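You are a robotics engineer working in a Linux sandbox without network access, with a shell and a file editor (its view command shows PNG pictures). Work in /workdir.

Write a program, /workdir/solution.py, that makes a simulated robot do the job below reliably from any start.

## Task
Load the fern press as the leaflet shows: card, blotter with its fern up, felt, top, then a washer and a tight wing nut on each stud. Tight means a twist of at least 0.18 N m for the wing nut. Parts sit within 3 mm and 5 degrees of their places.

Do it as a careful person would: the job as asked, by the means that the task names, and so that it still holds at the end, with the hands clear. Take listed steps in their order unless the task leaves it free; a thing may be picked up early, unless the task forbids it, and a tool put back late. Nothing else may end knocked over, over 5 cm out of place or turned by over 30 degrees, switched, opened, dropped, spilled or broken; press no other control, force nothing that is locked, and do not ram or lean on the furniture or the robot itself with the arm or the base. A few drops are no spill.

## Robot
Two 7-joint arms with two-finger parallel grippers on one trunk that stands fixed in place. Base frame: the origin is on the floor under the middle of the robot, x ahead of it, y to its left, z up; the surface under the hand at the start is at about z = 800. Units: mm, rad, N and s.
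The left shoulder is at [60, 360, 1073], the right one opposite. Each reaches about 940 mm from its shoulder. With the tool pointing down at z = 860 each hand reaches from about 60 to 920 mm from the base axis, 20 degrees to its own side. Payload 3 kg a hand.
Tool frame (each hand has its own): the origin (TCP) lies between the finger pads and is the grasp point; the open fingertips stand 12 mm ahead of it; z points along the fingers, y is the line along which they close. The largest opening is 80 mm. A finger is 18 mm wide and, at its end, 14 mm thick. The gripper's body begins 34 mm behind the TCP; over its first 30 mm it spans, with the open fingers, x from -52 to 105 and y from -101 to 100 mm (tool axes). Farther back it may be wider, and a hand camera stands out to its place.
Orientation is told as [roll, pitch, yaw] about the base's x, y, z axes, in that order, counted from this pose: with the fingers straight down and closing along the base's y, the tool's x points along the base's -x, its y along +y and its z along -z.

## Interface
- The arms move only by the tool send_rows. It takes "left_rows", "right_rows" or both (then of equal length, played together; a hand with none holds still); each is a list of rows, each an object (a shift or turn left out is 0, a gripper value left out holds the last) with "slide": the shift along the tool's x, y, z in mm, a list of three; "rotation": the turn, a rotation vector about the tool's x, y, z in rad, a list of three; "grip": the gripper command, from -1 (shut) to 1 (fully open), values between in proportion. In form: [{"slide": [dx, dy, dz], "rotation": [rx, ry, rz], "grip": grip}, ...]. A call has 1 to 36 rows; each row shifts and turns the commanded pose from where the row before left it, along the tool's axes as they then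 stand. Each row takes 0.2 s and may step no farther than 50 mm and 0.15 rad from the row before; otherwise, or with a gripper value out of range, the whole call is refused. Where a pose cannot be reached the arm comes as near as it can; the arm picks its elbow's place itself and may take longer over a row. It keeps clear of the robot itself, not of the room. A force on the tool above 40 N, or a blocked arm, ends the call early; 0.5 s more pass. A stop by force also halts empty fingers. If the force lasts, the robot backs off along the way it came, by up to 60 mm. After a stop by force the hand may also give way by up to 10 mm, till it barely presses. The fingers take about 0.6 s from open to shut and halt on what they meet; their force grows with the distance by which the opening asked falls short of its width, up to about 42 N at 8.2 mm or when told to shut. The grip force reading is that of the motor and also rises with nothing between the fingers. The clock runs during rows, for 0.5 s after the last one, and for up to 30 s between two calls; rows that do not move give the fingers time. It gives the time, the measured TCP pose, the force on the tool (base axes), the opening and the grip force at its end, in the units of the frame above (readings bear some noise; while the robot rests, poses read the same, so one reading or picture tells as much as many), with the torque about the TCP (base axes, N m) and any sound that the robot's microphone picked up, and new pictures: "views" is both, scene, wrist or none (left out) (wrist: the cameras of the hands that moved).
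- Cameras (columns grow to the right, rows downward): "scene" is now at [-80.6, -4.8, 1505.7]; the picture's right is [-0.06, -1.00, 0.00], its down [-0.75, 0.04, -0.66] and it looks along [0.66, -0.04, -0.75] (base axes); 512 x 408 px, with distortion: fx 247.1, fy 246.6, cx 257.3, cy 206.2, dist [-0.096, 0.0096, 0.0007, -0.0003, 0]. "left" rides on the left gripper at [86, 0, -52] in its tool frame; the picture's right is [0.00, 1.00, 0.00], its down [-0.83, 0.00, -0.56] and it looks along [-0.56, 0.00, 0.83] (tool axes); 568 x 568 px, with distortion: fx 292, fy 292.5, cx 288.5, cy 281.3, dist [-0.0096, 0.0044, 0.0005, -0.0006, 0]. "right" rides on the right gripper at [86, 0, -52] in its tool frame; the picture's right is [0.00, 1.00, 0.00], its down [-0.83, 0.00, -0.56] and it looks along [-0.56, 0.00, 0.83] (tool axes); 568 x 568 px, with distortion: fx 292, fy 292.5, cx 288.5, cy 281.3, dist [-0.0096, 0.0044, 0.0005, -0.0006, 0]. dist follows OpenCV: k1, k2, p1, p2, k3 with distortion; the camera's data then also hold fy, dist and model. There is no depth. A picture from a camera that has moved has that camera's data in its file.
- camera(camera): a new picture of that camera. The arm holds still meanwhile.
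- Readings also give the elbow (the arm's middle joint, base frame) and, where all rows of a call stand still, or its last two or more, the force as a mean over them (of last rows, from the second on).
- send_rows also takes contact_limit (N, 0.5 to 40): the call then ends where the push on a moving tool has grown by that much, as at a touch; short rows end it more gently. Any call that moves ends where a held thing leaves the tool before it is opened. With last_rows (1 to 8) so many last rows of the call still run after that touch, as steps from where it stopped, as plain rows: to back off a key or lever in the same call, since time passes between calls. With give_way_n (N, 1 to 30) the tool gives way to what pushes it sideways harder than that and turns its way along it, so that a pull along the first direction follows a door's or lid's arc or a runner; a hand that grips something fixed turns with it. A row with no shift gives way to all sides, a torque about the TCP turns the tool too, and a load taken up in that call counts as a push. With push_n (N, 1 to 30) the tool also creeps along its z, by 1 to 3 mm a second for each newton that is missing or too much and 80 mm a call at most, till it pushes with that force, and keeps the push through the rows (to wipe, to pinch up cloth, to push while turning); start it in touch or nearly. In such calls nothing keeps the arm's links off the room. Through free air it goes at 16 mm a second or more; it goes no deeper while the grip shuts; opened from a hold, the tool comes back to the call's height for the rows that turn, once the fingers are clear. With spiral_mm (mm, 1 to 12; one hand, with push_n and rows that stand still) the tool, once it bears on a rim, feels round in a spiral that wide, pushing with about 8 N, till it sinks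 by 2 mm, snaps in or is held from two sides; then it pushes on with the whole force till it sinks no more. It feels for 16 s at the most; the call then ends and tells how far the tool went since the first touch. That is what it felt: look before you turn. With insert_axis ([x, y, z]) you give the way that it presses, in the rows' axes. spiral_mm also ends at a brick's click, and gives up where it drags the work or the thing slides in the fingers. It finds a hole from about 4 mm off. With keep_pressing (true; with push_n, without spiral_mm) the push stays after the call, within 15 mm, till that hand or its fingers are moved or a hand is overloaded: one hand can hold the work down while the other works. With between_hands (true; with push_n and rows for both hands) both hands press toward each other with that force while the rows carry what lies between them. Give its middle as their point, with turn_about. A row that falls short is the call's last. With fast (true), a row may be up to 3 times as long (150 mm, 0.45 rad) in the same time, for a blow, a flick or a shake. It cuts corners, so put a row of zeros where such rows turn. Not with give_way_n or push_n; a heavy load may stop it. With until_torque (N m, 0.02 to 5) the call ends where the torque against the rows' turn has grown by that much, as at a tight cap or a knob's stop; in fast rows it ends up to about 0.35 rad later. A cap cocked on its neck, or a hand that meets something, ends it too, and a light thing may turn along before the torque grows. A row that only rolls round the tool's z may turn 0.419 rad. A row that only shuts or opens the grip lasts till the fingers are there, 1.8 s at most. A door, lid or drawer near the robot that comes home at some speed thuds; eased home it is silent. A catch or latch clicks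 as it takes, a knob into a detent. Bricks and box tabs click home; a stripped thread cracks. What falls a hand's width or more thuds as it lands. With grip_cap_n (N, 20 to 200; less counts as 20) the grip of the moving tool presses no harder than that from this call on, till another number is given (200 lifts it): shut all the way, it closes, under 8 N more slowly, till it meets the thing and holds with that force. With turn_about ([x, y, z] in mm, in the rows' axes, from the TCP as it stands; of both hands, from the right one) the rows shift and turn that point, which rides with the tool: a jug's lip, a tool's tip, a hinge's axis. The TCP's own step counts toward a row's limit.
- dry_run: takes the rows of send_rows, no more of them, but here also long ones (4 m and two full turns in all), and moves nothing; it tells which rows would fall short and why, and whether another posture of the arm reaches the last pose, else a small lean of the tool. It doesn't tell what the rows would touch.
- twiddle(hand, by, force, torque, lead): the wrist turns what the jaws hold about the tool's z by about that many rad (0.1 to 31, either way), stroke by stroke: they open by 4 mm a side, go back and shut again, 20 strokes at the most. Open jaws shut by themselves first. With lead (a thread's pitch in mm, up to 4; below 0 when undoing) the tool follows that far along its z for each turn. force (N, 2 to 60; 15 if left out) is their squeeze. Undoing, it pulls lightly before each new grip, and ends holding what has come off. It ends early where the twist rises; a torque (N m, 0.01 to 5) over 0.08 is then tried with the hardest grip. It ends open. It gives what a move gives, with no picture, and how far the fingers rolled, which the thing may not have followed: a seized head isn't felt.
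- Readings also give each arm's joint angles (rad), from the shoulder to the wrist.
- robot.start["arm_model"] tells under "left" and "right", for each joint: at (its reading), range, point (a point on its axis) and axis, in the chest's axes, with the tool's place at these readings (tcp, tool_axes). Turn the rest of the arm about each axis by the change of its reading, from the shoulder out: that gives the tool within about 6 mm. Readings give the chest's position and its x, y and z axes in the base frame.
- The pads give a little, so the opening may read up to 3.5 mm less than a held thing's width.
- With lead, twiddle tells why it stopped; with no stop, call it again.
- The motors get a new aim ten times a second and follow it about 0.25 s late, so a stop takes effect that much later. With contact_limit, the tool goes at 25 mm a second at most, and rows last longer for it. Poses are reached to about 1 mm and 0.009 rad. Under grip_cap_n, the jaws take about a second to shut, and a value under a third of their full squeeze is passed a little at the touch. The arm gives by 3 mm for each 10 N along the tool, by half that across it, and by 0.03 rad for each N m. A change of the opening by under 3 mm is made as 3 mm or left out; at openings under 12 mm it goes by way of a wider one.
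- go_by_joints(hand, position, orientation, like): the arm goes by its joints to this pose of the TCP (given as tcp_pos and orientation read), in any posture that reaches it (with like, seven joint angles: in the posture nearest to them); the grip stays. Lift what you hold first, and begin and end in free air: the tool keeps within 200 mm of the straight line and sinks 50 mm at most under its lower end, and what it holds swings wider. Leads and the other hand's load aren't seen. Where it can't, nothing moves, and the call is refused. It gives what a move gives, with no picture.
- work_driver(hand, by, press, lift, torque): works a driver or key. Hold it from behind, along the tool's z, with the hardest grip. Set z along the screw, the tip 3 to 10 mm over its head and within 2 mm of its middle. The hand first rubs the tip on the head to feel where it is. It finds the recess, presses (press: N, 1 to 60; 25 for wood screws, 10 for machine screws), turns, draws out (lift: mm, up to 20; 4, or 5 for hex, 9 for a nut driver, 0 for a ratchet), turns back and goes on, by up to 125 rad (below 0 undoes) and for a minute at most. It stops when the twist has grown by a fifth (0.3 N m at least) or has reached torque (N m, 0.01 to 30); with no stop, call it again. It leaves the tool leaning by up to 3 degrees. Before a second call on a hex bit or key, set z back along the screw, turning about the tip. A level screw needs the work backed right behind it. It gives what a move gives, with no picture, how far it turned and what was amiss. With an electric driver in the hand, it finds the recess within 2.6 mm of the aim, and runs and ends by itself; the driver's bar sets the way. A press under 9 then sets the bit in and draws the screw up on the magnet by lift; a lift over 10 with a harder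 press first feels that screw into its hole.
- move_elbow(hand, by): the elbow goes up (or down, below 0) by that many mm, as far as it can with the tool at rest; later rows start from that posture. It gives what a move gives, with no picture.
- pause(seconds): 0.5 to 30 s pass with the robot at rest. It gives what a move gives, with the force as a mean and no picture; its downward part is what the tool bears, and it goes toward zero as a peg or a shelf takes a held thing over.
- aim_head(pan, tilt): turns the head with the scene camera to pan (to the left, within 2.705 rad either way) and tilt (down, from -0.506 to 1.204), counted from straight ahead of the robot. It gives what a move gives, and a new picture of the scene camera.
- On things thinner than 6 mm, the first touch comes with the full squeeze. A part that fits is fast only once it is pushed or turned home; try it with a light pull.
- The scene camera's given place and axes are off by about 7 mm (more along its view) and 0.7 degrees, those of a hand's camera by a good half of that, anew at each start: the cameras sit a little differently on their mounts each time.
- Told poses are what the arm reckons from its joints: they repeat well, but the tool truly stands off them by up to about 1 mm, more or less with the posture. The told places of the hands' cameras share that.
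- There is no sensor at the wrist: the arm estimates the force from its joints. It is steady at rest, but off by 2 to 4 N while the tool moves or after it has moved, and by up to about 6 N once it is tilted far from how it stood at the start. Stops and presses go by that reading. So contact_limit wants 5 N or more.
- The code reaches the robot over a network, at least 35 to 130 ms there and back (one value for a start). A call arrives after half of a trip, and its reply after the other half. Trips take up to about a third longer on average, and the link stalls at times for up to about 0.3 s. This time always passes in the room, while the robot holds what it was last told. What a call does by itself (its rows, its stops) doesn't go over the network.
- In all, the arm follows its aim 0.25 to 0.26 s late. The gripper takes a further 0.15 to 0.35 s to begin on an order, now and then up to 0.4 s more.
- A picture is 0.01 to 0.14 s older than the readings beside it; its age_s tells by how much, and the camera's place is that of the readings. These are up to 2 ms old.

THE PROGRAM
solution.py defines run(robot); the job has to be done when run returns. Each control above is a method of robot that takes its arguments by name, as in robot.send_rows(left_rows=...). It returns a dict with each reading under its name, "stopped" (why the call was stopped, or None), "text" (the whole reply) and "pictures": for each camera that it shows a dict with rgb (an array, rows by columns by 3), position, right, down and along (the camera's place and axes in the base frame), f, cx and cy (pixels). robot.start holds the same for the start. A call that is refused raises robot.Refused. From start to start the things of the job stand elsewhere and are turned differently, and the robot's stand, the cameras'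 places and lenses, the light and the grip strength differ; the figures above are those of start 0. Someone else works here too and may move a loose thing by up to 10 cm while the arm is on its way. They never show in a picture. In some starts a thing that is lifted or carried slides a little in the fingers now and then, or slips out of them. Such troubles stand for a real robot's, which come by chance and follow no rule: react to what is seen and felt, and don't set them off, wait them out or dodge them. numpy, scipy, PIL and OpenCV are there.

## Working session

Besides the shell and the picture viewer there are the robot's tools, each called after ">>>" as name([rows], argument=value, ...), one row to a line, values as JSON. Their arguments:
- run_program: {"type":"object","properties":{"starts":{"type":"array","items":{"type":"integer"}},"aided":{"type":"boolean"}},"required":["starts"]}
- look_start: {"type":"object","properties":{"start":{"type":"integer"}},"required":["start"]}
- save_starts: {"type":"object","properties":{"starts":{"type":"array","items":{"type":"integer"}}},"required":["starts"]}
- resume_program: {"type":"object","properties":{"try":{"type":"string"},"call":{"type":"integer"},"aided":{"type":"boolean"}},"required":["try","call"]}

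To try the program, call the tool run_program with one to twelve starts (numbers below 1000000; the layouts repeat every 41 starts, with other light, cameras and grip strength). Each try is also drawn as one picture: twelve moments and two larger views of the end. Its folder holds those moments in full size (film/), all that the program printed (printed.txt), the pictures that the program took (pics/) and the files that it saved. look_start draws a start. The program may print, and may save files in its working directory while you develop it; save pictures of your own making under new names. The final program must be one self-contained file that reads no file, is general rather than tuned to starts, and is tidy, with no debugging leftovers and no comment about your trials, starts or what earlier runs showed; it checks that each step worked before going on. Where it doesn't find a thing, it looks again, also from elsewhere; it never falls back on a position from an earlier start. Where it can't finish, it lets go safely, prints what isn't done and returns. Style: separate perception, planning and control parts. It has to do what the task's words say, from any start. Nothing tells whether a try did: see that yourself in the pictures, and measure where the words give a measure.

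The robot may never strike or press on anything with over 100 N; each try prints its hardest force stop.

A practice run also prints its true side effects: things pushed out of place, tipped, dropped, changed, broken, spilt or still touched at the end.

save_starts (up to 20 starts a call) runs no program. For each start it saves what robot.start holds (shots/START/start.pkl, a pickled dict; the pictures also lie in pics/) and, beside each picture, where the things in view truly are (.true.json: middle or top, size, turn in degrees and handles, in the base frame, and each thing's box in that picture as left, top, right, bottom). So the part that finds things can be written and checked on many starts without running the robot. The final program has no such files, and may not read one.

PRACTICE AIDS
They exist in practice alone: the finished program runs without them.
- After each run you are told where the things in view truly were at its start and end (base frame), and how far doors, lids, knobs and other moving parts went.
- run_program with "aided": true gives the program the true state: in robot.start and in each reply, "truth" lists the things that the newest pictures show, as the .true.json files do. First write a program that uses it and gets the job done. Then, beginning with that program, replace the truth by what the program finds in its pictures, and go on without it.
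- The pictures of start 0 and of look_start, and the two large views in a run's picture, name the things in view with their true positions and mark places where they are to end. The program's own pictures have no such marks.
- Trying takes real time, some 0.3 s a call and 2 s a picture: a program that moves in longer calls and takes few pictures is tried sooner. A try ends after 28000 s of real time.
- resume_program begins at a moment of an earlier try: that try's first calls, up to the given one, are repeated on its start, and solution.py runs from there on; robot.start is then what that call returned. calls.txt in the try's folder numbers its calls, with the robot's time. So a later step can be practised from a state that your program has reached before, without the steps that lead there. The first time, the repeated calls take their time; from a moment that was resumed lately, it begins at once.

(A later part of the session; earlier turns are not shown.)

```bash
cd /workdir; cat src/f_control.py
```

```text
# =============================================================================
# Control
# =============================================================================

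TURN_STEP, ROLL_STEP = 0.145, 0.32          # of one row


class Setback(Exception):
    """A step did not work out; the job may look again and retry it."""


class Link:
    """Passes calls to the robot and keeps its newest readings."""

    def __init__(self, robot):
        self.robot = robot
        self.readings = dict(robot.start)

    def call(self, control, **arguments):
        try:
            reply = getattr(self.robot, control)(**arguments)
        except self.robot.Refused as refusal:
            raise Setback(f"{control} was refused: {refusal}") from None
        self.readings.update(reply)
        return reply


class Arm:
    """Moves one hand through poses given in the base frame."""

    def __init__(self, link, name):
        self.link, self.name = link, name
        self.model = ArmModel(link.readings, name)
        self.aim = self.pose            # where the last row left the commanded pose
        self.held = None                # pose of what it carries, in the tool frame
        self.parted = None              # where its last load was when it left the hand

    def reading(self, what):
        return np.array(self.link.readings[f"{self.name}_{what}"], float)

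    @property
    def pose(self):
        axes = Rotation.from_euler("xyz", self.reading("orientation")).as_matrix()
        return Pose(self.reading("tcp_pos"), axes @ TOOL_DOWN)

    @property
    def opening(self):
        return float(self.reading("opening"))

    @property
    def force(self):
        return self.reading("ft_force")

    @property
    def roll(self):
        return self.reading("joint angles")[6]

    def play(self, poses, opening=None, **options):
        """One row for each pose. Returns why the robot stopped early, or None."""
        for first in range(0, len(poses), 36):
            batch, rows, last = poses[first:first + 36], [], self.aim
            for pose in batch:
                rows.append({"slide": last.local(pose.p).tolist(),
                             "rotation": turn_vector(last.R.T @ pose.R).round(7).tolist()})
                last = pose
            if opening is not None:
                rows[:2][-1]["grip"] = float(np.clip(opening / 40 - 1, -1, 1))
            stopped = self.link.call("send_rows", **{f"{self.name}_rows": rows}, **options)["stopped"]
            self.aim = last
            if self.held and (opening or self.opening < 1 or "left the tool" in str(stopped)):
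                self.parted, self.held = self.pose @ self.held, None
            if stopped or np.linalg.norm(self.pose.p - last.p) > 12:
                self.aim = self.pose
                return stopped or "the pose is out of reach"
        return None

    def route(self, goals, step):
        """Poses one row apart along straight lines through the goals."""
        poses, begin = [], self.aim
        yaw = self.model.unwound_yaw(begin, self.roll)
        for goal in goals:
            swing, (swing_end, yaw_end) = swing_and_yaw(begin.R)[0], swing_and_yaw(goal.R)
            spin = wrap(yaw_end - yaw)
            if abs(spin) > 0.3:
                spin = self.model.unwound_yaw(goal) - yaw
            bend = np.linalg.norm(swing_end - swing)
            rolling = bend < 0.05 and abs(spin) > 0.5       # rows that only roll may turn farther
            turn_rows = 0 if rolling else np.hypot(abs(spin) + 0.5 * bend, bend) / TURN_STEP
            count = int(np.ceil(max(np.linalg.norm(goal.p - begin.p) / step, turn_rows, 1e-6)))
            on_way = np.clip(spin, *vec(-1, 1) * (count * TURN_STEP - bend)) if rolling else spin
            for s in np.arange(1, count + 1) / count:
                axes = turn(swing + s * (swing_end - swing)) @ tool_axes(yaw + s * on_way)
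                poses.append(Pose(begin.p + s * (goal.p - begin.p), axes))
            for angle in np.linspace(on_way, spin, int(np.ceil(abs(spin - on_way) / ROLL_STEP)) + 1)[1:]:
                poses.append(Pose(goal.p, turn(swing_end) @ tool_axes(yaw + angle)))
            begin, yaw = goal, yaw + spin
        return poses

    def move(self, *goals, step=45.0, opening=None, rest=0):
        """Through free air; raises a Setback where the hand does not get there."""
        poses = self.route(goals, step)
        loaded = self.held and not opening
        stopped = self.play(poses + poses[-1:] * rest, opening)
        if stopped or (loaded and not self.held):
            raise Setback(stopped or "the load left the fingers")
        miss = self.pose.p - self.aim.p
        twisted = turn_vector(self.pose.R @ self.aim.R.T)
        share = 1.0 if np.linalg.norm(miss) > 3.5 or np.linalg.norm(twisted) > 0.025 else 0.2
        self.aim = self.aim.turned(share * twisted).shifted(share * miss)

    def probe(self, goal, step=1.0, limit=8.0):
        """Creeps toward the goal; tells whether it touched something on the way."""
        return bool(self.play(self.route([goal], step), contact_limit=limit))

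    def grip(self, opening, force=None):
        """Sets the opening and waits for the fingers; returns the opening reached."""
        options = {} if force is None else {"grip_cap_n": force}
        self.play([self.aim], opening, **options)
        return self.opening

    def settle(self, goal, within=0.3, rounds=7):
        """Corrects the aim till the measured place is the goal's; the joints move in coarse steps."""
        self.play(self.route([goal], 10))
        for round_number in range(rounds):
            miss = goal.p - self.pose.p
            if np.linalg.norm(miss * (1, 1, 0.3)) < within + 0.03 * round_number:
                break
            self.play([self.aim.shifted(0.7 * miss / max(1, np.linalg.norm(miss) / 2))])


SIDES = {"left": 1, "right": -1}
PARK = vec(330, 640, 1130)
WING_CLEARANCE = 44.0           # an opening at which the fingers pass a nut's wings
STOP_TORQUE = 0.4               # the twist asked for, plus what the reading may be off by
HOLDING_FORCE = 14.0


class Hand(Arm):
    """An arm with its camera, at work in the workplace."""

    def __init__(self, link, name):
        super().__init__(link, name)
        self.camera, self.side, self.place = Camera(), SIDES[name], None
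        self.source = None              # the grasp by which it took its load

    def view(self):
        picture = self.link.call("camera", camera=self.name)["pictures"][self.name]
        screens = self.place.screens() if self.place else ()
        return View(picture, self.camera, self.pose, self.opening, screens)

    def travel(self, goal, **options):
        """Up, across and down."""
        load = 2.4 * self.held.p[2] if self.held else 0
        height = travel_height(self.place, self.aim, goal, load)
        corners = [pose.at_height(height) for pose in (self.aim, goal) if pose.p[2] < height]
        self.move(*corners, goal, **options)

    @property
    def skew(self):
        """The twist of the upper arm, which creeps up as the wrist rolls to and fro."""
        return abs(self.reading("joint angles")[2])

    def park(self):
        rest = Pose(PARK * (1, self.side, 1), tool_axes(-self.side * 45 * DEG))
        if self.place is None:
            self.move(self.aim.at_height(rest.p[2]), rest)
        elif np.linalg.norm(self.aim.p - rest.p) > 30:
            self.travel(rest)
        if self.skew > 0.8 and not self.held:
            with contextlib.suppress(Setback):
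                self.link.call("go_by_joints", hand=self.name, position=rest.p.tolist(),
                               orientation=[0, 0, -self.side * 45 * DEG], like=self.model.solve(rest)[0].tolist())
                self.aim = self.pose

    def look(self, target, distance, yaw=0.0, lean=0.0):
        self.travel(viewpoint(self.place, self.model, target, distance, yaw, lean), rest=1,
                    opening=None if self.held else 80)
        return self.view()

    def circle(self, point, last_yaw=None):
        """Views from three sides with the TCP at a point, the newest first."""
        poses, views = viewpoints(self.place, self.model, point, self.side), []
        if poses is None:
            raise Setback("there is no room to look there")
        end = -self.aim.R[:, 0] if last_yaw is None else tool_axes(last_yaw)[:, 0]
        for pose in poses[::1 if poses[2].R[:, 0] @ end > 0 else -1]:
            (self.move if views else self.travel)(pose, rest=1, opening=None if self.held else 80)
            views.append(self.view())
        return views[::-1]

    def can_inspect(self, spot):
        return bool(viewpoints(self.place, self.model, self.place.over(spot), self.side))

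    def close_views(self, spot):
        return self.circle(self.place.over(spot))

    def pick(self, grasp, thing, force=200, tolerance=2.0):
        """Comes down along the fingers and shuts them on a thing."""
        above, near = grasp.pose.at(0, 0, -22), grasp.pose.at(0, 0, -3)
        self.place.failed_grasps.append(grasp.pose)         # till it has worked
        self.grip(grasp.opening)
        self.travel(above)
        if self.probe(near, step=5, limit=10):
            self.move(above)
            raise Setback("the fingers came down on something")
        self.settle(near if grasp.on_floor else grasp.pose, 0.5, 2)
        if grasp.on_floor:
            self.probe(self.aim.shifted(-UP * 8))
            self.play([self.aim.shifted(-UP * 0.8)])
        held = self.pose.inverse() @ thing
        if self.grip(0, force) < 1 or abs(self.opening + 1.2 - grasp.width) > tolerance:
            self.grip(grasp.opening)
            self.move(above)
            raise Setback("the fingers missed")
        self.held, self.source = held, grasp
        self.place.failed_grasps.pop()

    def set_down(self, pose, opening):
        self.travel(pose.shifted(UP * 20))
        if not self.probe(pose.shifted(UP * 3), step=4):
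            self.probe(pose.shifted(-UP * 8))
        self.grip(opening)
        self.move(self.aim.shifted(UP * 24), step=12)

    def let_go(self):
        """Puts its load back where it was taken, or opens from a nut that sits on its stud."""
        if self.held:
            self.set_down(self.source.pose, self.source.opening)
        elif 1 < self.opening < 20:
            self.grip(30)

    def touch(self, pose):
        """Sets the shut fingertips on what is at about that pose."""
        self.grip(0, 200)
        self.travel(pose.shifted(UP * 10))
        if not self.probe(pose.shifted(-UP * 10), step=2):
            raise Setback("the fingertips met nothing")

    def bear_down(self, force):
        """Keeps pressing straight down till the hand is moved again."""
        self.play([self.aim] * 10, push_n=force, insert_axis=(-self.aim.R[2]).tolist(), keep_pressing=True)
        self.aim = self.pose

    def drag(self, pose, shift):
        self.touch(pose)
        low = self.aim.shifted(-UP * 1.5)
        self.play(self.route([low, low.shifted(shift)], 4))
        self.move(self.aim.shifted(UP * 20), step=10)

    def screw_stroke(self, nut, end_yaw, step):
        """Turns a gripped nut clockwise up to a yaw. Returns its new pose and whether it locked."""
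        yaw = swing_and_yaw(self.aim.R)[1]
        angle = (yaw - end_yaw) % (2 * np.pi)
        begin, gap = self.aim.p, max(nut.p[2] - self.place.nut_seat, 0)

        def sunk(turned):
            return -UP * min(PITCH * turned / (2 * np.pi), gap)

        angles = np.linspace(0, angle, int(np.ceil(angle / step)) + 1)[1:]
        stopped = self.play([Pose(begin + sunk(a), tool_axes(yaw - a)) for a in angles], until_torque=STOP_TORQUE)
        turned = (yaw - swing_and_yaw(self.pose.R)[1] + 0.1) % (2 * np.pi) - 0.1
        print(f"stroke {turned/DEG:.0f}/{angle/DEG:.0f} op {self.opening}", self.pose.p - nut.p, self.force, f"T {self.reading('torque')[2]}")  # DEV
        if stopped and "torque" not in stopped:
            raise Setback(stopped)
        slip = min(step, turned) if stopped else 0      # the fingers run on for about a row
        return Pose.level(nut.p + sunk(turned), yaw - turned + slip), bool(stopped)

    def regrip(self, nut):
        """Opens, rolls back around the nut and shuts on its boss again."""
        if self.opening < WING_CLEARANCE - 3:
            self.grip(WING_CLEARANCE)
        self.settle(stroke_grasp(nut, self.place.outward(self.side)), 0.7, 2)
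        if abs(self.grip(0, 200) + 1.2 - 2 * BOSS_RADIUS) > 2.5:
            self.grip(WING_CLEARANCE)
            raise Setback("the fingers missed the nut's boss")
```

```bash
cd /workdir; cat src/a_geometry.py src/b_vision.py
```

```text
"""Load the fern press: card, blotter, felt, top, four washers, four wing nuts.

The file has five parts: geometry, perception, planning, control and the job.
Lengths are in mm, angles in rad, all in the robot's base frame unless said.
"""
import contextlib
import functools
import itertools

import cv2
import numpy as np
from scipy import ndimage
from scipy.optimize import least_squares
from scipy.spatial.transform import Rotation

# =============================================================================
# Geometry
# =============================================================================

DEG = np.pi / 180
EX, EY, UP = np.eye(3)
TOOL_DOWN = np.diag([-1.0, 1.0, -1.0])      # tool axes with the fingers straight down
TIP = 12.0                                  # fingertips ahead of the TCP


def vec(*values):
    return np.array(values, float)


def unit(v):
    return v / np.maximum(np.linalg.norm(v, axis=-1, keepdims=True), 1e-12)


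def wrap(angle, period=2 * np.pi):
    return (angle + period / 2) % period - period / 2


def turn(rotation_vector):
    return cv2.Rodrigues(np.array(rotation_vector, float))[0]


def turn_vector(matrix):
    return Rotation.from_matrix(matrix).as_rotvec()


def heading(angle):
    return vec(np.cos(angle), np.sin(angle), 0)


def bearing(v):
    return np.arctan2(v[1], v[0])


def flat_distance(a, b):
    return np.hypot(a[0] - b[0], a[1] - b[1])


def swing_vector(a, b):
    """The shortest rotation that takes unit vector a to unit vector b."""
    axis = np.cross(a, b)
    return unit(axis) * np.arctan2(np.linalg.norm(axis), a @ b)


class Pose:
    """A frame: its origin p, and its axes as the columns of R."""

    def __init__(self, p=(0, 0, 0), R=np.eye(3)):
        self.p, self.R = np.array(p, float), np.array(R, float)

    @staticmethod
    def level(p, yaw):
        return Pose(p, turn(UP * yaw))

    def __call__(self, points):
        return np.asarray(points, float) @ self.R.T + self.p

    def __matmul__(self, other):
        return Pose(self(other.p), self.R @ other.R)

    def local(self, points):
        return (np.asarray(points, float) - self.p) @ self.R

    def inverse(self):
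        return Pose(-self.p @ self.R, self.R.T)

    def at(self, x, y, z):
        """The same axes at a point given in this frame."""
        return Pose(self((x, y, z)), self.R)

    def shifted(self, shift):
        return Pose(self.p + shift, self.R)

    def at_height(self, z):
        return Pose((self.p[0], self.p[1], z), self.R)

    def turned(self, rotation_vector, about=None):
        """Turned by a base-frame rotation about a point (its origin if none)."""
        about = self.p if about is None else about
        matrix = turn(rotation_vector)
        return Pose(about + matrix @ (self.p - about), matrix @ self.R)

    @property
    def yaw(self):
        return bearing(self.R[:, 0])

    @property
    def tilt(self):
        return np.arccos(np.clip(self.R[2, 2], -1, 1))


def tool_axes(yaw, lean=0.0, toward=0.0):
    """Fingers down and turned by yaw; then the wrist leans toward a bearing."""
    return turn(np.cross(UP, heading(toward)) * lean) @ turn(UP * yaw) @ TOOL_DOWN


def swing_and_yaw(axes):
    """Splits tool axes into the lean (a rotation vector) and the yaw before it."""
    swing = swing_vector(-UP, axes[:, 2])
    return swing, bearing((turn(-swing) @ axes @ TOOL_DOWN)[:, 0])


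class Box:
    """A block given by its x, y and z ranges in a frame."""

    def __init__(self, frame, *ranges):
        low, high = np.sort(ranges, 1).T
        self.pose, self.half = frame.at(*(low + high) / 2), (high - low) / 2

    def distance(self, points):
        """Below zero inside."""
        beyond = np.abs(self.pose.local(points)) - self.half
        return np.linalg.norm(np.maximum(beyond, 0), axis=-1) + np.minimum(beyond.max(-1), 0)

    def blocks(self, eye, points):
        """Whether it stands between the eye and each point."""
        origin = self.pose.local(eye)
        sight = self.pose.local(points) - origin + 1e-9
        first, second = (-self.half - origin) / sight, (self.half - origin) / sight
        enter, leave = np.minimum(first, second).max(-1), np.maximum(first, second).min(-1)
        return np.maximum(enter, 0) < np.minimum(leave, 1)

    def edge_points(self, spacing):
        points = []
        for axis in range(3):
            ticks = [(-h, h) for h in self.half]
            ticks[axis] = np.linspace(-1, 1, int(2 * self.half[axis] / spacing) + 2) * self.half[axis]
            points.append(np.stack(np.meshgrid(*ticks), -1).reshape(-1, 3))
        return self.pose(np.vstack(points))


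def rectangle(half_x, half_y, x=0.0, y=0.0):
    return np.array([(-1, -1), (1, -1), (1, 1), (-1, 1)]) * (half_x, half_y) + (x, y)


def patch(half_x, half_y, z=0.0, count=9):
    """A level grid of points."""
    ticks = np.linspace(-1, 1, count)
    return np.array([(x * half_x, y * half_y, z) for x in ticks for y in ticks])


# =============================================================================
# Perception: fitting edge models to pictures
# =============================================================================

class Shape:
    """Points on the edges of a solid, each with its tangent and its two faces' normals."""

    def __init__(self, *parts):
        self.rows = np.vstack([getattr(part, "rows", part) for part in parts])
        self.distance = None            # from points to the solid, for shapes that hide their own edges

    @staticmethod
    def edge(a, b, normal, other, spacing, smooth=False):
        """A smooth edge shows only where it is the outline."""
        a, b = np.asarray(a, float), np.asarray(b, float)
        count = max(1, round(np.linalg.norm(b - a) / spacing))
        return np.array([np.r_[a + (b - a) * (i + 0.5) / count, unit(b - a), normal, other, smooth]
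                         for i in range(count)])

    @staticmethod
    def prism(corners, low, high, spacing, foot=True, smooth=False):
        """An upright prism on a counter-clockwise polygon; without foot, its top rim alone."""
        flat = np.c_[corners, np.zeros(len(corners))]
        sides = unit(np.cross(np.roll(flat, -1, 0) - flat, UP))
        edges = []
        for a, b, side, before in zip(flat, np.roll(flat, -1, 0), sides, np.roll(sides, 1, 0)):
            edges.append(Shape.edge(a + UP * high, b + UP * high, UP, side, spacing))
            if foot:
                edges.append(Shape.edge(a + UP * low, b + UP * low, -UP, side, spacing))
                edges.append(Shape.edge(a + UP * low, a + UP * high, side, before, spacing, smooth))
        return Shape(*edges)

    @staticmethod
    def ring(radius, height, count=16, at=(0, 0), face=UP):
        spokes = [heading(angle) for angle in np.arange(count) * 2 * np.pi / count]
        return Shape([np.r_[vec(*at, height) + radius * spoke, np.cross(UP, spoke), face, spoke, 0]
                      for spoke in spokes])

    @staticmethod
    def barrel(radius, low, high, spacing, at=(0, 0), count=48):
        half = np.pi / count
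        return Shape(*[Shape.edge(vec(*at, low) + radius * heading(angle),
                                  vec(*at, high) + radius * heading(angle),
                                  heading(angle - half), heading(angle + half), spacing, True)
                       for angle in np.arange(count) * 2 * half])

    def seen_from(self, eye, pose):
        """The points that face the eye and their tangents, in the base frame."""
        sight = pose.local(eye) - self.rows[:, :3]
        first = np.sum(sight * self.rows[:, 6:9], 1) > 0
        second = np.sum(sight * self.rows[:, 9:12], 1) > 0
        rows = self.rows[np.where(self.rows[:, 12] > 0, first ^ second, first | second)]
        if self.distance:
            rays = unit(pose.local(eye) - rows[:, :3]) * np.arange(1.0, 24, 1.5)[:, None, None]
            rows = rows[self.distance(rows[:, :3] + rays).min(0) > -0.3]
        return pose(rows[:, :3]), rows[:, 3:6] @ pose.R.T


class Body:
    """A pose to be fitted. Slack tells how far it may be off along and about its own axes."""

    def __init__(self, shape, pose, slack=(0,) * 6, in_front=False):
        self.shape, self.pose, self.slack = shape, pose, np.array(slack, float)
        self.expected, self.in_front = pose, in_front
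        self.match = 0.0                # share of its visible edges found in the pictures

    def offset(self):
        return np.r_[self.expected.local(self.pose.p), turn_vector(self.expected.R.T @ self.pose.R)]


class Camera:
    """What is learnt about one camera: how it sits on its mount, and its colour cast."""

    def __init__(self):
        self.mount = Body(None, Pose(), (5, 5, 5, 0.012, 0.012, 0.012))
        self.gains = np.ones(3)


class View:
    """One picture with its geometry. Screens are the boxes known to block the sight."""

    BINS = 12

    def __init__(self, picture, camera, tool=None, opening=0.0, screens=()):
        u, _, v = np.linalg.svd(np.c_[picture["right"], picture["down"], picture["along"]])
        self.told = Pose(picture["position"], u @ v)
        self.camera, self.tool, self.opening, self.screens = camera, tool, opening, list(screens)
        self.focus = vec(picture["f"], picture.get("fy", picture["f"]))
        self.centre = vec(picture["cx"], picture["cy"])
        self.distortion = np.array(picture.get("dist", np.zeros(5)), float)
        rgb = cv2.GaussianBlur(np.asarray(picture["rgb"], np.float32), (0, 0), 0.7)
        self.rgb = rgb * np.float32(120 / max(rgb.mean(), 1))
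        self.clear = np.zeros(rgb.shape[:2], np.uint8)
        self.mask_own_hand()

    def mask_own_hand(self):
        self.clear[4:-4, 4:-4] = 1
        if self.tool is None:
            return
        for side in (-1, 1):
            for section in FINGER_SECTIONS:
                points = [(x, side * (self.opening / 2 + y), z) for x in (-10, 10) for y, z in section]
                outline = cv2.convexHull(self.project(self.tool(points)).round().astype(np.int32))
                cv2.fillConvexPoly(self.clear, outline, 0)
        self.clear[int(self.project(self.tool((20, 0, -33)))[1]):] = 0

    @property
    def pose(self):
        return self.told @ self.camera.mount.pose

    def project(self, points):
        x, y, z = np.moveaxis(self.pose.local(points), -1, 0)
        z = np.maximum(z, 0.5 * np.hypot(x, y) + 1e-6)
        x, y = x / z, y / z
        k1, k2, p1, p2, k3 = self.distortion
        square = x * x + y * y
        scale = 1 + square * (k1 + square * (k2 + square * k3)) + 2 * (p1 * y + p2 * x)
        return np.stack([x * scale + p2 * square, y * scale + p1 * square], -1) * self.focus + self.centre

    def rays(self, pixels):
        plain = (np.reshape(pixels, (-1, 1, 2)) - self.centre) / self.focus
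        plain = cv2.undistortPoints(plain, np.eye(3), self.distortion).reshape(-1, 2)
        return unit(np.c_[plain, np.ones(len(plain))] @ self.pose.R.T)

    def on_level(self, pixels, z):
        rays = self.rays(pixels)
        return self.pose.p + rays * ((z - self.pose.p[2]) / np.minimum(rays[:, 2:], -1e-3))

    def scale_at(self, point):
        """Pixels for each mm at that point."""
        return self.focus[0] / np.linalg.norm(point - self.pose.p)

    def index(self, pixels):
        rows, columns = self.clear.shape
        return (np.clip(pixels[..., 1] + 0.5, 0, rows - 1).astype(int),
                np.clip(pixels[..., 0] + 0.5, 0, columns - 1).astype(int))

    def shows(self, points):
        shown = self.clear[self.index(self.project(points))] > 0
        for box in self.screens:
            shown &= ~box.blocks(self.pose.p, points)
        return shown

    def sample(self, pixels, image=None):
        pixels = np.asarray(pixels, np.float32)
        return cv2.remap(self.rgb if image is None else image, pixels[..., 0], pixels[..., 1],
                         cv2.INTER_CUBIC, borderMode=cv2.BORDER_REPLICATE)

    def tints(self, points=None):
        """Redness and yellowness (logs of R/G and G/B) of the picture, or of the points in view."""
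        rgb = self.rgb if points is None else self.rgb[self.index(self.project(points[self.shows(points)]))]
        return -np.diff(np.log(rgb * self.camera.gains + 6), axis=-1)

    def edge_map(self, spread, masked=True):
        """For each direction and pixel, how clearly an edge runs there, within spread pixels."""
        dx, dy = (cv2.Scharr(self.rgb, -1, *order) / 32 for order in ((1, 0), (0, 1)))
        xx, xy, yy = (dx * dx).sum(2), (dx * dy).sum(2), (dy * dy).sum(2)
        strength, direction = np.sqrt(np.hypot(yy - xx, 2 * xy)), np.arctan2(-2 * xy, yy - xx)
        disc = cv2.getStructuringElement(cv2.MORPH_ELLIPSE, (2 * spread + 1,) * 2)
        maps = []
        for angle in np.arange(self.BINS, dtype=np.float32) * 2 * np.pi / self.BINS:
            along = strength / (strength + 6) * np.maximum(np.cos(direction - angle), 0) ** 3
            maps.append(cv2.GaussianBlur(cv2.dilate(along, disc), (0, 0), 0.4 + 0.4 * spread))
        return np.where(self.clear | (not masked), maps, np.float32(0.25))

    def edges_near(self, points, tangents, reach):
        """Across each model edge: the normal, the distance to a picture edge, and its clearness."""
        pixels = self.project(points)
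        along = unit(self.project(points + 0.05 * tangents) - pixels)
        normals = along[:, ::-1] * (-1, 1)
        steps = np.arange(-np.ceil(4 * reach) - 3, np.ceil(4 * reach) + 4) / 2
        line = pixels[:, None] + normals[:, None] * steps[:, None]
        colours = sum(self.sample(line + along[:, None] * aside) for aside in (-1, 0, 1)) / 3
        slope = np.linalg.norm(colours[:, 2:] - colours[:, :-2], axis=2)
        before, middle, after, steps = slope[:, :-2], slope[:, 1:-1], slope[:, 2:], steps[2:-2]
        clearness = middle / (middle + 10) * ((middle > before) & (middle >= after) & (middle > 3))
        best = np.arange(len(points)), np.argmax(clearness * np.exp(-0.5 * (steps / reach) ** 2), 1)
        bend = np.minimum(before[best] - 2 * middle[best] + after[best], -1e-6)
        fine = np.clip((before[best] - after[best]) / bend, -1, 1) / 4
        return normals, steps[best[1]] + fine, clearness[best]


def adjust(pairs, reaches=(3, 2, 1.5, 1, 1), mounts=()):
    """Moves the bodies of (view, body) pairs, and camera mounts, till model and pictures agree."""
    free = list(dict.fromkeys([body for _, body in pairs] + list(mounts)))
    place = {body: slice(6 * i, 6 * i + 6) for i, body in enumerate(free)}
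    slack = np.concatenate([body.slack for body in free])
    for reach in reaches:
        matrix = np.eye(len(slack))
        pull = -np.concatenate([body.offset() for body in free]) / np.maximum(slack, 1e-6)
        hits = {body: [] for body in free}
        for view, body in pairs:
            eye = view.pose
            points, tangents = body.shape.seen_from(eye.p, body.pose)
            shown = view.shows(points) | body.in_front
            if shown.sum() < 4:
                continue
            points = points[shown]
            normals, misses, clearness = view.edges_near(points, tangents[shown], reach)
            moved = view.project(points[:, None] + 0.01 * np.eye(3)) - view.project(points)[:, None]
            rates = np.sum(moved * normals[:, None], 2) / 0.01
            jacobian = np.zeros((len(points), len(slack)))
            turns = np.cross(points - body.pose.p, rates)
            jacobian[:, place[body]] = np.c_[rates @ body.expected.R, turns @ body.expected.R]
            if view.camera.mount in place:
                turns = np.cross(points - eye.p, rates)
                jacobian[:, place[view.camera.mount]] = -np.c_[rates @ eye.R, turns @ eye.R]
            jacobian *= slack
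            weights = clearness / ((0.45 * reach) ** 2 + misses ** 2 * (1 + (misses / reach) ** 2))
            matrix += jacobian.T @ (jacobian * weights[:, None])
            pull += jacobian.T @ (weights * misses)
            hits[body].extend((np.abs(misses) < 1.0) & (clearness > 0.3))
        step = slack * np.linalg.solve(matrix, pull)
        for body in free:
            shift, twist = step[place[body]].reshape(2, 3) @ body.expected.R.T
            body.pose = body.pose.turned(twist).shifted(shift)
            body.match = np.sum(hits[body]) / max(len(hits[body]), 12)


def scan(view, shape, pose, radius, turns=(0.0,), count=3):
    """The poses that suit the picture best among shifts and turns of this one in its xy plane."""
    spread = 1 if radius * view.scale_at(pose.p) < 60 or len(turns) == 1 else 2
    step = 1.6 * spread / view.scale_at(pose.p)
    ticks = np.arange(-np.ceil(radius / step), np.ceil(radius / step) + 1) * step
    shifts = np.array([(x, y, 0) for x in ticks for y in ticks if np.hypot(x, y) < radius + step])
    shifts, axis = shifts @ pose.R.T, pose.R[:, 2]
    edge_map, scores = view.edge_map(spread), []
    for angle in turns:
        points, tangents = shape.seen_from(view.pose.p, pose.turned(axis * angle))
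        shown = view.shows(points)
        if radius < 30 and shown.sum() > 12:
            points, tangents = points[shown], tangents[shown]
        every = max(1, len(points) // 50)
        points = points[::every] + shifts[:, None]
        pixels = view.project(points)
        along = view.project(points + tangents[::every]) - pixels
        bins = np.round(np.arctan2(along[..., 1], along[..., 0]) / np.pi * view.BINS).astype(int)
        scores.append(edge_map[(bins % view.BINS, *view.index(pixels))].mean(1))
    angles, scores = np.take(turns, np.argmax(scores, 0)), np.max(scores, 0)
    poses = []
    while len(poses) < count and scores.max() > 0:
        best = np.argmax(scores)
        poses.append(pose.turned(axis * angles[best]).shifted(shifts[best]))
        scores[np.linalg.norm(shifts - shifts[best], axis=1) < 3 * step] = 0
    return poses


def fit(views, shape, poses, slack, in_front=False):
    """Fits the shape from each of the poses; the bodies come best first."""
    bodies = [Body(shape, pose, slack, in_front) for pose in poses]
    for body in bodies:
        adjust([(view, body) for view in views])
    return sorted(bodies, key=lambda body: -body.match)


def best(bodies):
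    return max(bodies, key=lambda body: body.match)
```

```bash
cd /workdir; cat src/c_parts.py src/c_xnuts.py; cat dev/wrap.py dev/off.py dev/after1.py; cat build.sh
```

```text
# =============================================================================
# Perception: the things of this job
# =============================================================================

TABLE_GUESS = 800.0
MAT_HALF, MAT_THICKNESS = (149.7, 309.6), 9.3
PRESS_HALF, BASE_THICKNESS, TOP_THICKNESS = 75.0, 16.1, 12.0
STUDS, STUD_RADIUS, STUD_HEIGHT = rectangle(60, 60), 3.0, 58.2
STUD_NUMBERS = frozenset(range(len(STUDS)))
HANDLE_HALF, HANDLE_HEIGHT, SPACER_HEIGHT = (50, 11.5), 20.0, 14.0
SHEET_HALF, SHEET_CUT = 70.0, 27.0
SHEETS = {"card": 4.0, "blotter": 4.0, "felt": 6.0}             # thickness, in loading order
WASHER_RADIUS, WASHER_THICKNESS, RAIL_HEIGHT = 10.0, 2.0, 8.0

# Where the board's fittings hold the parts, in the frame of the mat's top; the search begins there.
BASE_PLACE, TOP_PLACE = (45, 0, 0), (50, 215, SPACER_HEIGHT)
SLOTS = [(x, -215, 0) for x in (115, 60, 5)]
RAIL_PLACES = [(-100, y, RAIL_HEIGHT) for y in (75, 25, -25, -75)]

# Sections through a finger as (distance outward from its pad, tool z).
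FINGER_SECTIONS = (((-1.5, 10), (15.5, 10), (15.5, -8), (-1.5, -8)),
                   ((8, -7), (16, -7), (28, -23), (28, -34), (16, -34)))

LEVEL_SLACK = (6, 6, 0, 0, 0, 0.08)
LOOSE_SLACK = (6, 6, 4, 0, 0, 0.08)
FREE_SLACK = (8, 8, 8, 0.15, 0.15, 0.1)


def finger_shape(opening):
    edges = []
    for side in (-1, 1):
        for line in (((9.5, -5), (9.5, 7)), ((14.5, -5), (14.5, 7)), ((2, 9.1), (8, 9.1)),
                     ((10, 9.1), (13, 9.1))):
            ends = [(8.8, side * (opening / 2 + y), z) for y, z in line]
            edges.append(Shape.edge(*ends, EX, EX, 1.0))
    return Shape(*edges)


def stud_shape(low, at=(0, 0)):
    return Shape(Shape.barrel(STUD_RADIUS - 0.15, low, STUD_HEIGHT - 1, (STUD_HEIGHT - low) / 7, at),
                 Shape.ring(2.1, STUD_HEIGHT, 10, at))


MAT = Shape.prism(rectangle(*MAT_HALF), 0, 0, 15, foot=False)
BASE = Shape(Shape.prism(rectangle(74.7, 74.7), 0, BASE_THICKNESS, 8, foot=False),
             *[stud_shape(BASE_THICKNESS + 6, at) for at in STUDS])
TOP = Shape(Shape.prism(rectangle(PRESS_HALF, PRESS_HALF), 0, TOP_THICKNESS, 9),
            *[Shape.ring(3.4, TOP_THICKNESS, 12, at) for at in STUDS])
SHEET_OUTLINE = np.array([turn(UP * quarter * np.pi / 2)[:2, :2] @ (SHEET_HALF, side * (SHEET_HALF - SHEET_CUT))
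                          for quarter in range(4) for side in (-1, 1)])
SHEET_SHAPES = {name: Shape.prism(SHEET_OUTLINE, -thickness / 2, thickness / 2, 7)
                for name, thickness in SHEETS.items()}
WASHER = Shape(Shape.ring(WASHER_RADIUS, WASHER_THICKNESS, 28), Shape.ring(WASHER_RADIUS, 0, 28, face=-UP),
               Shape.ring(-3.45, WASHER_THICKNESS, 16), Shape.ring(-3.45, 0, 8, face=-UP))


def level_picture(view, image, frame, half_x, half_y, step):
    """The image as seen from straight above the frame's level, rows along x and columns along y."""
    x, y = np.meshgrid(np.arange(-half_x, half_x + 1, step), np.arange(-half_y, half_y + 1, step),
                       indexing="ij")
    points = frame(np.stack([x, y, 0 * x], -1))
    return view.sample(view.project(points), np.float32(image)), points


def find_board(view):
    """The mat, roughly: a rectangle that is cooler in colour than the wood around it."""
    middle = Pose((550, 0, TABLE_GUESS + MAT_THICKNESS))
    warmth, points = level_picture(view, view.tints().sum(-1), middle, 560, 800, 4)
    wood = np.median(warmth[len(warmth) // 3:-len(warmth) // 4])
    warm = np.tanh((warmth - wood + 0.22) / 0.08)
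    ticks = np.arange(-100, 101) * 4.0
    grid = np.stack(np.meshgrid(ticks, ticks, [0], indexing="ij"), -1)[:, :, 0]
    best, board = 0.45, None
    for yaw in np.arange(-44, 45, 2) * DEG:
        outside = (np.abs(Pose.level((0, 0, 0), yaw).local(grid)[..., :2]) - MAT_HALF).max(-1)
        kernel = outside * np.exp(-0.5 * (outside / 20) ** 2)
        scores = cv2.filter2D(warm, -1, kernel / np.abs(kernel).sum(), borderType=cv2.BORDER_CONSTANT)
        if scores.max() > best:
            best, board = scores.max(), Pose.level(points.reshape(-1, 3)[scores.argmax()], yaw)
    return board


def seat_camera(views):
    """A first estimate of a hand camera's mount, from where it sees its own fingers."""
    mount, view = views[0].camera.mount, views[0]
    mount.pose = Pose()
    points, tangents = finger_shape(view.opening).seen_from(view.pose.p, view.tool)
    shifts = np.array(list(itertools.product(np.arange(-14, 14.1, 0.6), repeat=2)))
    shifts = np.vstack([np.c_[shifts, np.full(len(shifts), z)] for z in np.arange(-19, 19.1, 0.8)])
    along = view.project(points + tangents) - view.project(points)
    bins = np.round(np.arctan2(along[:, 1], along[:, 0]) / np.pi * View.BINS).astype(int) % View.BINS
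    steady = np.mean([each.edge_map(1, masked=False) for each in views], 0)
    scores = steady[(bins, *view.index(view.project(points - (shifts @ view.pose.R.T)[:, None])))]
    mount.pose = Pose(shifts[np.argmax(scores.mean(1))])


def locate(views, shape, pose, radius, spin=0.0, slack=LEVEL_SLACK):
    """The best fit of a shape within a level distance and turn of the pose."""
    size = np.linalg.norm(shape.rows[:, :2], axis=1).max()
    steps = int(np.ceil(spin * size * views[0].scale_at(pose.p) / 5))
    turns = np.linspace(-spin, spin, 2 * steps + 1)
    return fit(views, shape, [pose] + scan(views[0], shape, pose, radius, turns), slack)[0]


def calibrate(views, base_guess):
    """Finds a hand camera's mount from several views of the press base; returns the base."""
    seat_camera(views)
    mount = views[0].camera.mount
    marks = []
    for view in views:
        view.mask_own_hand()
        seen = locate([view], BASE, base_guess, 48, 5 * DEG, (6, 6, 4, 0.01, 0.01, 0.08))
        if seen.match > 0.6:
            base_guess = Pose.level(seen.pose.p, seen.pose.yaw)
            marks.append((view, view.project(seen.pose(BASE.rows[::40, :3]))))
    if len(marks) < 3:
        return None
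    fingers = views[0].tool(finger_shape(views[0].opening).rows[:, :3])
    finger_marks = views[0].project(fingers)

    def place(x):
        mount.pose = Pose(x[:3], turn(x[3:6] / 200))
        return base_guess.shifted(x[6:9]).turned(UP * x[9] / 200)

    def misses(x):
        points = place(x)(BASE.rows[::40, :3])
        return np.concatenate([view.project(points) - pixels for view, pixels in marks]
                              + [views[0].project(fingers) - finger_marks]).ravel()

    solution = least_squares(misses, np.r_[mount.pose.p, np.zeros(7)], loss="soft_l1").x
    return Body(BASE, place(solution), LOOSE_SLACK)


def refine_calibration(views, bodies):
    """Adjusts the mounts and the bodies together, to the fingers and the bodies' edges."""
    fingers = [(view, Body(finger_shape(view.opening), view.tool, (0.1, 0.1, 0.1, 0, 0, 0), True))
               for view in views]
    adjust(fingers + [(view, body) for view in views for body in bodies], (2.5, 2, 1.5, 1.5, 1, 1, 1),
           [view.camera.mount for view in views])


MAT_TINT = vec(-0.14, 0.02)


def balance_colours(views, board):
    """Sets a camera's gains so that the mat takes its usual colour."""
    views[0].camera.gains = np.ones(3)
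    bare = board(patch(12, 280, count=15) - 60 * EX)
    red, yellow = np.median(np.vstack([view.tints(bare) for view in views]), 0) - MAT_TINT
    views[0].camera.gains = np.exp([-red, 0, yellow])


def slot_pose(board, slot):
    """A sheet upright in a slot: its x points up and its z at the robot."""
    return board.at(*slot) @ Pose(UP * SHEET_HALF, np.c_[UP, EY, -EX])


def find_racked_sheet(views, name, expected):
    """A sheet stands loosely in its slot, so it may lean either way."""
    foot = expected((-SHEET_HALF, 0, 0))
    leans = [expected.turned(expected.R[:, 1] * lean * DEG, foot) for lean in (-4, -2, 0, 2, 4)]
    poses = [scan(views[0], SHEET_SHAPES[name], lean, 6, count=1)[0] for lean in leans]
    return fit(views, SHEET_SHAPES[name], poses, (1.5, 5, 2, 0.02, 0.03, 0.005))[0]


def find_laid_sheet(view, name, deck):
    """A sheet lies flat between the studs, or hangs with one side on two of them."""
    half = SHEETS[name] / 2
    rim, seat = Shape.prism(SHEET_OUTLINE, 0, half, 7, foot=False), deck.at(0, 0, half)
    flat = locate([view], rim, seat, 6, 0, (6, 6, 3, 0, 0, 0.08))
    flat.pose = Pose(view.on_level(view.project(flat.pose.p), seat.p[2])[0], flat.pose.R)
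    sides = [heading(deck.yaw + quarter * np.pi / 2) for quarter in range(4)]
    hung = [locate([view], rim, seat.turned(np.cross(side, UP) * slope * DEG, deck.p - side * SHEET_HALF),
                   14, 0, (6, 6, 2, 0.04, 0.04, 0.08))
            for side in sides for slope in (7, 11, 15, 19) if flat.match < 0.8]
    return max([flat] + hung, key=lambda body: body.match + 0.1 * (body is flat))


def face_tints(view, sheet):
    return view.tints(sheet(patch(45, 45, count=21)))


def shows_fern(view, sheet):
    red, yellow = face_tints(view, sheet).T
    return len(red) > 0 and np.mean(yellow - 2 * red - np.percentile(yellow - 2 * red, 25) > 0.25) > 0.05


def find_strayed_top(view, last, floor):
    """The top, once it was moved or has fallen: it lies level at some height, or leans on something."""
    level = Pose.level(last.at_height(floor).p, last.yaw)
    poses = [level.shifted(UP * lift) for lift in (7, 30, STUD_HEIGHT)]
    poses += [level.shifted(UP * 25).turned(heading(k * np.pi / 4) * 18 * DEG) for k in range(8)]
    return best(locate([view], TOP, pose, 110, 40 * DEG, FREE_SLACK) for pose in poses)


def washer_spots(view, area):
    """Places over an area (a flat box) where something like a washer shows."""
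    middle = Pose(view.on_level(view.centre, area.pose.p[2])[0] + UP * 2)
    bodies = fit([view], WASHER, scan(view, WASHER, middle, 200, count=12), (3, 3, 3, 0.1, 0.1, 0))
    return [body.pose.p for body in bodies if body.match > 0.6 and area.distance(body.pose.p) < 12]


def find_held(view, shape, held, slides):
    """A small part between the fingers; it may have slid along them or tipped about their line."""
    rest = view.tool @ held
    poses = [rest.at(0, 0, -slid).turned(rest.R[:, 1] * tip) for slid in slides for tip in (0, -0.5, 0.5)]
    bodies = fit([view], shape, poses, (1.5, 0.5, 0.5, 0.01, 0.1, 0.1), True)
    return max(bodies, key=lambda body: body.match + 0.12 * (body.expected is poses[0]))


def press_shape(stack_height, covered):
    """The base with as much of its studs as stands out, and with the top once that is on."""
    low = stack_height - TOP_THICKNESS if covered else 0
    rim = Shape.prism(rectangle(74.8, 74.8), low, stack_height if covered else BASE_THICKNESS, 8, foot=False)
    return Shape(rim, *[stud_shape(stack_height + 4, at) for at in STUDS])


BOSS_RADIUS, BOSS_HEIGHT, WING_THICKNESS, PITCH = 7.0, 9.0, 3.0, 1.0
WING = np.array([(6, 2), (12, 4), (17, 11), (16, 18), (11, 19), (6, 10)], float)


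def nut_shape():
    """A wing nut: its origin under the boss, z along its bore and x along its wings."""
    wing = Shape.prism(WING, -WING_THICKNESS / 2, WING_THICKNESS / 2, 2.0, smooth=True).rows
    wing = wing[(wing[:, 0] > BOSS_RADIUS) | (wing[:, 1] > BOSS_HEIGHT)]
    wings = [np.c_[(wing[:, :12].reshape(-1, 3) @ np.array([side * EX, UP, EY])).reshape(-1, 12), wing[:, 12]]
             for side in (-1, 1)]
    return Shape(*wings, Shape.barrel(BOSS_RADIUS, 0, BOSS_HEIGHT, 2.0),
                 Shape.ring(BOSS_RADIUS, BOSS_HEIGHT, 22), Shape.ring(BOSS_RADIUS, 0, 22, face=-UP))


def nut_distance(points):
    """How far points in a nut's frame are outside it, roughly; below zero inside."""
    x, y, z = np.moveaxis(points, -1, 0)
    boss = np.maximum(np.hypot(x, y) - BOSS_RADIUS, np.abs(z - BOSS_HEIGHT / 2) - BOSS_HEIGHT / 2)
    wing = np.abs(y) - WING_THICKNESS / 2
    for corner, along in zip(WING, unit(np.roll(WING, -1, 0) - WING)):
        wing = np.maximum(wing, (np.abs(x) - corner[0]) * along[1] - (z - corner[1]) * along[0])
    return np.minimum(boss, wing)


NUT = nut_shape()
NUT.distance = nut_distance
NUT_POINTS = np.array(list(itertools.product(np.arange(-15, 16, 2.5), (-5.5, 0, 5.5), np.arange(1, 19, 2.3))))
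NUT_POINTS = NUT_POINTS[nut_distance(NUT_POINTS) < -0.3]
NUT_MIDDLE = NUT_POINTS.mean(0)


def brass_map(view, glare=False):
    """From 0 to 1, how much each pixel looks like brass: yellow without wood's red, or glaring."""
    red, yellow = np.moveaxis(view.tints(), -1, 0)
    brass = (yellow - 1.5 * np.abs(red) - 0.26) / 0.2
    if glare:
        green = view.rgb[..., 1] + 6
        ground = cv2.morphologyEx(cv2.GaussianBlur(green, (0, 0), 1), cv2.MORPH_OPEN, np.ones((27, 27)))
        brass = np.maximum(brass, (green / ground - 1.25) / 0.15 * (red < 0.15) * (green > 150))
    return np.float32(np.clip(brass, 0, 1) * (red > -0.15))


def brass_spots(view, area):
    """Places over an area (a flat box) where a nut's worth of brass shows."""
    brass, points = level_picture(view, brass_map(view) * view.clear, area.pose.at(0, 0, BOSS_RADIUS),
                                  *area.half[:2], 1.5)
    amount = cv2.GaussianBlur(brass, (0, 0), 7)
    spots = points[(amount == ndimage.maximum_filter(amount, 17)) & (amount > 0.08)]
    return spots[view.shows(spots)]


def fit_nut(views, near):
    """A nut's pose from views on several sides: first by its outlines, then by its edges."""
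    ticks = np.arange(-32, 33.0)
    grid = near + np.stack(np.meshgrid(ticks, ticks, ticks, indexing="ij"), -1)
    filled = np.mean([cv2.GaussianBlur(brass_map(view, True), (0, 0), 1)[view.index(view.project(grid))]
                      for view in views], 0) ** 2

    def fill(points):
        cells = np.clip(np.round(points - grid[0, 0, 0]), 0, len(ticks) - 1).astype(int)
        return filled[tuple(np.moveaxis(cells, -1, 0))].mean(-1)

    middle = near
    for _ in range(5):
        weights = filled ** 3 * (np.linalg.norm(grid - middle, axis=-1) < 20) + 1e-12
        middle = np.average(grid.reshape(-1, 3), 0, weights.ravel())
    turns = Rotation.random(3000, random_state=0).as_matrix()
    clouds = (NUT_POINTS - NUT_MIDDLE) @ turns.transpose(0, 2, 1) + middle
    likely = np.argsort(-fill(clouds))[:150]
    shifts = np.array(list(itertools.product(np.arange(-3, 3.1, 1.5), repeat=3)))
    scores = fill(clouds[likely, None] + shifts[:, None])
    poses = []
    for k in np.argsort(-scores.max(1)):
        pose = Pose(middle + shifts[scores[k].argmax()], turns[likely[k]]).at(*-NUT_MIDDLE)
        if len(poses) < 8 and all(abs(pose.R[:, 0] @ old.R[:, 0]) + pose.R[:, 2] @ old.R[:, 2] < 1.93
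                                  for old in poses):
            poses.append(pose)
    slack = (3, 3, 3, 0.2, 0.2, 0.2)
    bodies = fit(views, NUT, [body.pose for body in fit(views, NUT, poses, slack)[:4]], slack)
    for body in bodies:
        body.match *= min(1, fill(body.pose(NUT_POINTS)) / 0.7)
    return best(bodies)


# ---- development logging
import pickle, sys, time, traceback
LOG = []
def _caller(skip=()):
    f = sys._getframe(2); names = []
    while f and len(names) < 2:
        n = f.f_code.co_name
        if n not in ('view', 'look', 'circle', 'call', 'attempt', '<listcomp>', '<lambda>', 'play', 'move', 'travel', '_view', '_call') + skip: names.append(n)
        f = f.f_back
    return '<'.join(names)
def _instrument():
    call = Link.call
    def _call(self, c, **k):
        r = call(self, c, **k); Link.now = self.readings["clock"]; Link.n = getattr(Link, 'n', 0) + 1
        x = [l[:150] for l in r['text'].split('\n') if not l.startswith(('left_', 'right_', 'clock', 'chest', 'head', 'stops so far', 'taken', 'left joints', 'right joints')) and 'changed by as much' not in l]
        if x: print('   !!', _caller(), x)
        if c == 'camera':
            pic = dict(r['pictures'][k['camera']]); pic['png'] = cv2.imencode('.png', pic.pop('rgb'))[1]
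            job = getattr(Job, 'me', None); h = k['camera']
            cam = job.hands[h].camera if job and h in job.hands else None
            LOG.append(dict(tag=_caller(), n=Link.n, cam=h, pic=pic, truth=r.get('truth'), mount=cam and dict(cam.mount.pose.__dict__), gains=cam and cam.gains,
                            place=_dump(job.place) if job and job.place else None,
                            read={a: b for a, b in self.readings.items() if a not in ('pictures', 'arm_model', 'truth')}))
        return r
    Link.call = _call
    g = globals(); old = g['sure']
    def sure2(body, what, *a, **k):
        if body is not None: print(f'  [{len(LOG)-1}] {what} {body.match:.2f}', body.pose.p, f'yaw {body.pose.yaw/DEG:.1f} tilt {body.pose.tilt/DEG:.1f}')
        return old(body, what, *a, **k)
    g['sure'] = sure2
    import builtins
    T0 = time.time()
    g['print'] = lambda *a, **k: builtins.print(f"{getattr(Link,'now',0):.0f}s r{time.time()-T0:.0f} #{getattr(Link,'n',0)}", *a, **k)
    init = Job.__init__
    def init2(self, robot): Job.me = None; init(self, robot); Job.me = self
    Job.__init__ = init2
def _dump(x):
    if isinstance(x, Pose): return {'POSE': (x.p.copy(), x.R.copy())}
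    if isinstance(x, Workplace): return _dump(x.__dict__)
    if isinstance(x, dict): return {k: _dump(v) for k, v in x.items()}
    if isinstance(x, (list, tuple, set)): return type(x)(_dump(v) for v in x)
    return x
def _load(x):
    if isinstance(x, dict): return Pose(*x['POSE']) if 'POSE' in x else {k: _load(v) for k, v in x.items()}
    if isinstance(x, (list, tuple, set)): return type(x)(_load(v) for v in x)
    return x
_run = run
def run(robot):
    np.set_printoptions(suppress=True, linewidth=200, precision=1)
    real = sys.stdout; sys.stdout = open('out.txt', 'w', buffering=1); t0 = time.time()
    _instrument()
    for part in (globals().get('_main', _run), globals().get('_after')):
        try: part and part(robot)
        except Exception: traceback.print_exc(limit=-4, file=sys.stdout)
    print('END real', round(time.time() - t0), 'cpu', round(time.process_time()), 'pictures', len(LOG))
    pickle.dump(LOG, open('log.pkl', 'wb')); sys.stdout = real
import sys,pickle,glob,time,os
sys.path.insert(0,'/workdir/dev'); sys.path.insert(0,'/workdir')
from mont import mont
for _f in sorted(glob.glob('/workdir/src/*.py')): exec(compile(open(_f).read(),_f,'exec'))
np.set_printoptions(suppress=True,linewidth=200,precision=2)
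def loadlog(r): return pickle.load(open(f'/workdir/runs/{r}/log.pkl','rb'))
def mkview(e,cams):
    h=e['cam']; tool=None; op=0
    if h!='scene': tool=Pose(e['read'][h+'_tcp_pos'],Rotation.from_euler('xyz',e['read'][h+'_orientation']).as_matrix()@TOOL_DOWN); op=e['read'][h+'_opening']
    v=View(e['pic'],cams[h],tool,op); v.e=e; return v
def draw(v,bodies,zoom=2,around=None,size=None):
    im=cv2.resize(v.e['pic']['rgb'][...,::-1],None,fx=zoom,fy=zoom,interpolation=cv2.INTER_CUBIC).copy()
    for b in bodies:
        P,T=b.shape.seen_from(v.pose.p,b.pose); s=v.shows(P)|(b.pose is v.tool)|b.in_front
        if not s.any(): continue
        n,m,c=v.edges_near(P[s],T[s],1)
        for u,mm,cc in zip(v.project(P[s]),m,c):
            cv2.circle(im,tuple((((u+.5)*zoom-.5)*16).astype(int).tolist()),20,(0,255,0) if abs(mm)<1 and cc>.3 else (0,0,255),-1,cv2.LINE_AA,4)
    if around is not None:
        c=(v.project(np.array(around,float))+.5)*zoom
        im=cv2.getRectSubPix(im,size,tuple(np.round(c)-.5))
    return im
def ortho(v,o,ex,ey,n,m):
    i,j=np.meshgrid(np.arange(n)-n//2,np.arange(m)-m//2)
    uv=v.project(np.asarray(o)+i[...,None]*np.asarray(ex)+j[...,None]*np.asarray(ey)).astype(np.float32)
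    return cv2.remap(v.e['pic']['rgb'][...,::-1].copy(),uv[...,0],uv[...,1],cv2.INTER_CUBIC)
def label(im,t): im=im.copy(); cv2.putText(im,str(t),(3,14),0,.5,(0,0,255),1); return im
def calibrated(s,run=None):
    L=loadlog(run or f'009_start{s}'); cams={h:Camera() for h in('left','right','scene')}
    C=pickle.load(open(f'/workdir/runs/009_start{s}/cal.pkl','rb')); B=Pose(**C[1]).at_height(809.3)
    for h in cams: cams[h].mount.pose=Pose(**C[0][h])
    cal=[mkview(e,cams) for e in (loadlog(f'009_start{s}') if run else L) if e['tag']=='cal']
    if 'balance_colours' in globals(): balance_colours(cal[:4],B); balance_colours(cal[4:],B)
    return L,cams,B,cal
def _load(x):
    if isinstance(x, dict): return Pose(*x['POSE']) if 'POSE' in x else {k: _load(v) for k, v in x.items()}
    if isinstance(x, (list, tuple, set)): return type(x)(_load(v) for v in x)
    return x
class Run:
    """Views of a logged try, with the cameras and the workplace as the program had them."""
    def __init__(s,r): s.name=r; s.L=loadlog(r)
    def tags(s,t): return [i for i,e in enumerate(s.L) if e['tag'].startswith(t)]
    def place(s,i):
        p=Workplace(Pose()); p.__dict__.update(_load(s.L[i]['place'])); return p
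    def __getitem__(s,i):
        e=s.L[i]; h=e['cam']
        if 'rgb' not in e['pic']: e=dict(e,pic=dict(e['pic'],rgb=cv2.imdecode(e['pic']['png'],1)))
        c=Camera(); last=[x for x in s.L if x['cam']==h][-1]
        if last['mount']: c.mount.pose=Pose(**last['mount']); c.gains=last['gains']
        v=mkview(e,{h:c})
        if e['place']: v.screens=s.place(i).screens()
        return v
def out(ims,cols): mont(ims,cols,'/workdir/pics/a.png')
def _after(robot):
    job = Job.me
    if job.place.tight == STUD_NUMBERS and SECOND:
        print('SECOND PASS'); job.place.tight -= set(SECOND); job.straight = False; job.run(); job.finish()
    hand = job.hands['left']; hand.look(job.place.deck.p, 200); hand.look(job.place.deck.p, 200, -np.pi/2, 35*DEG); hand.park()
SECOND = (2, 3)
#!/bin/bash
# build.sh            -> final solution (lines ending in "# DEV" dropped); build.sh dev [extra files] -> with logging
cd /workdir; if [ "$1" = dev ]; then shift; cat src/*.py dev/wrap.py "$@" > solution.py; else cat src/*.py | grep -v '# DEV$' > solution.py; fi
python3 -c "import runpy; runpy.run_path('solution.py')" && wc -l solution.py
```

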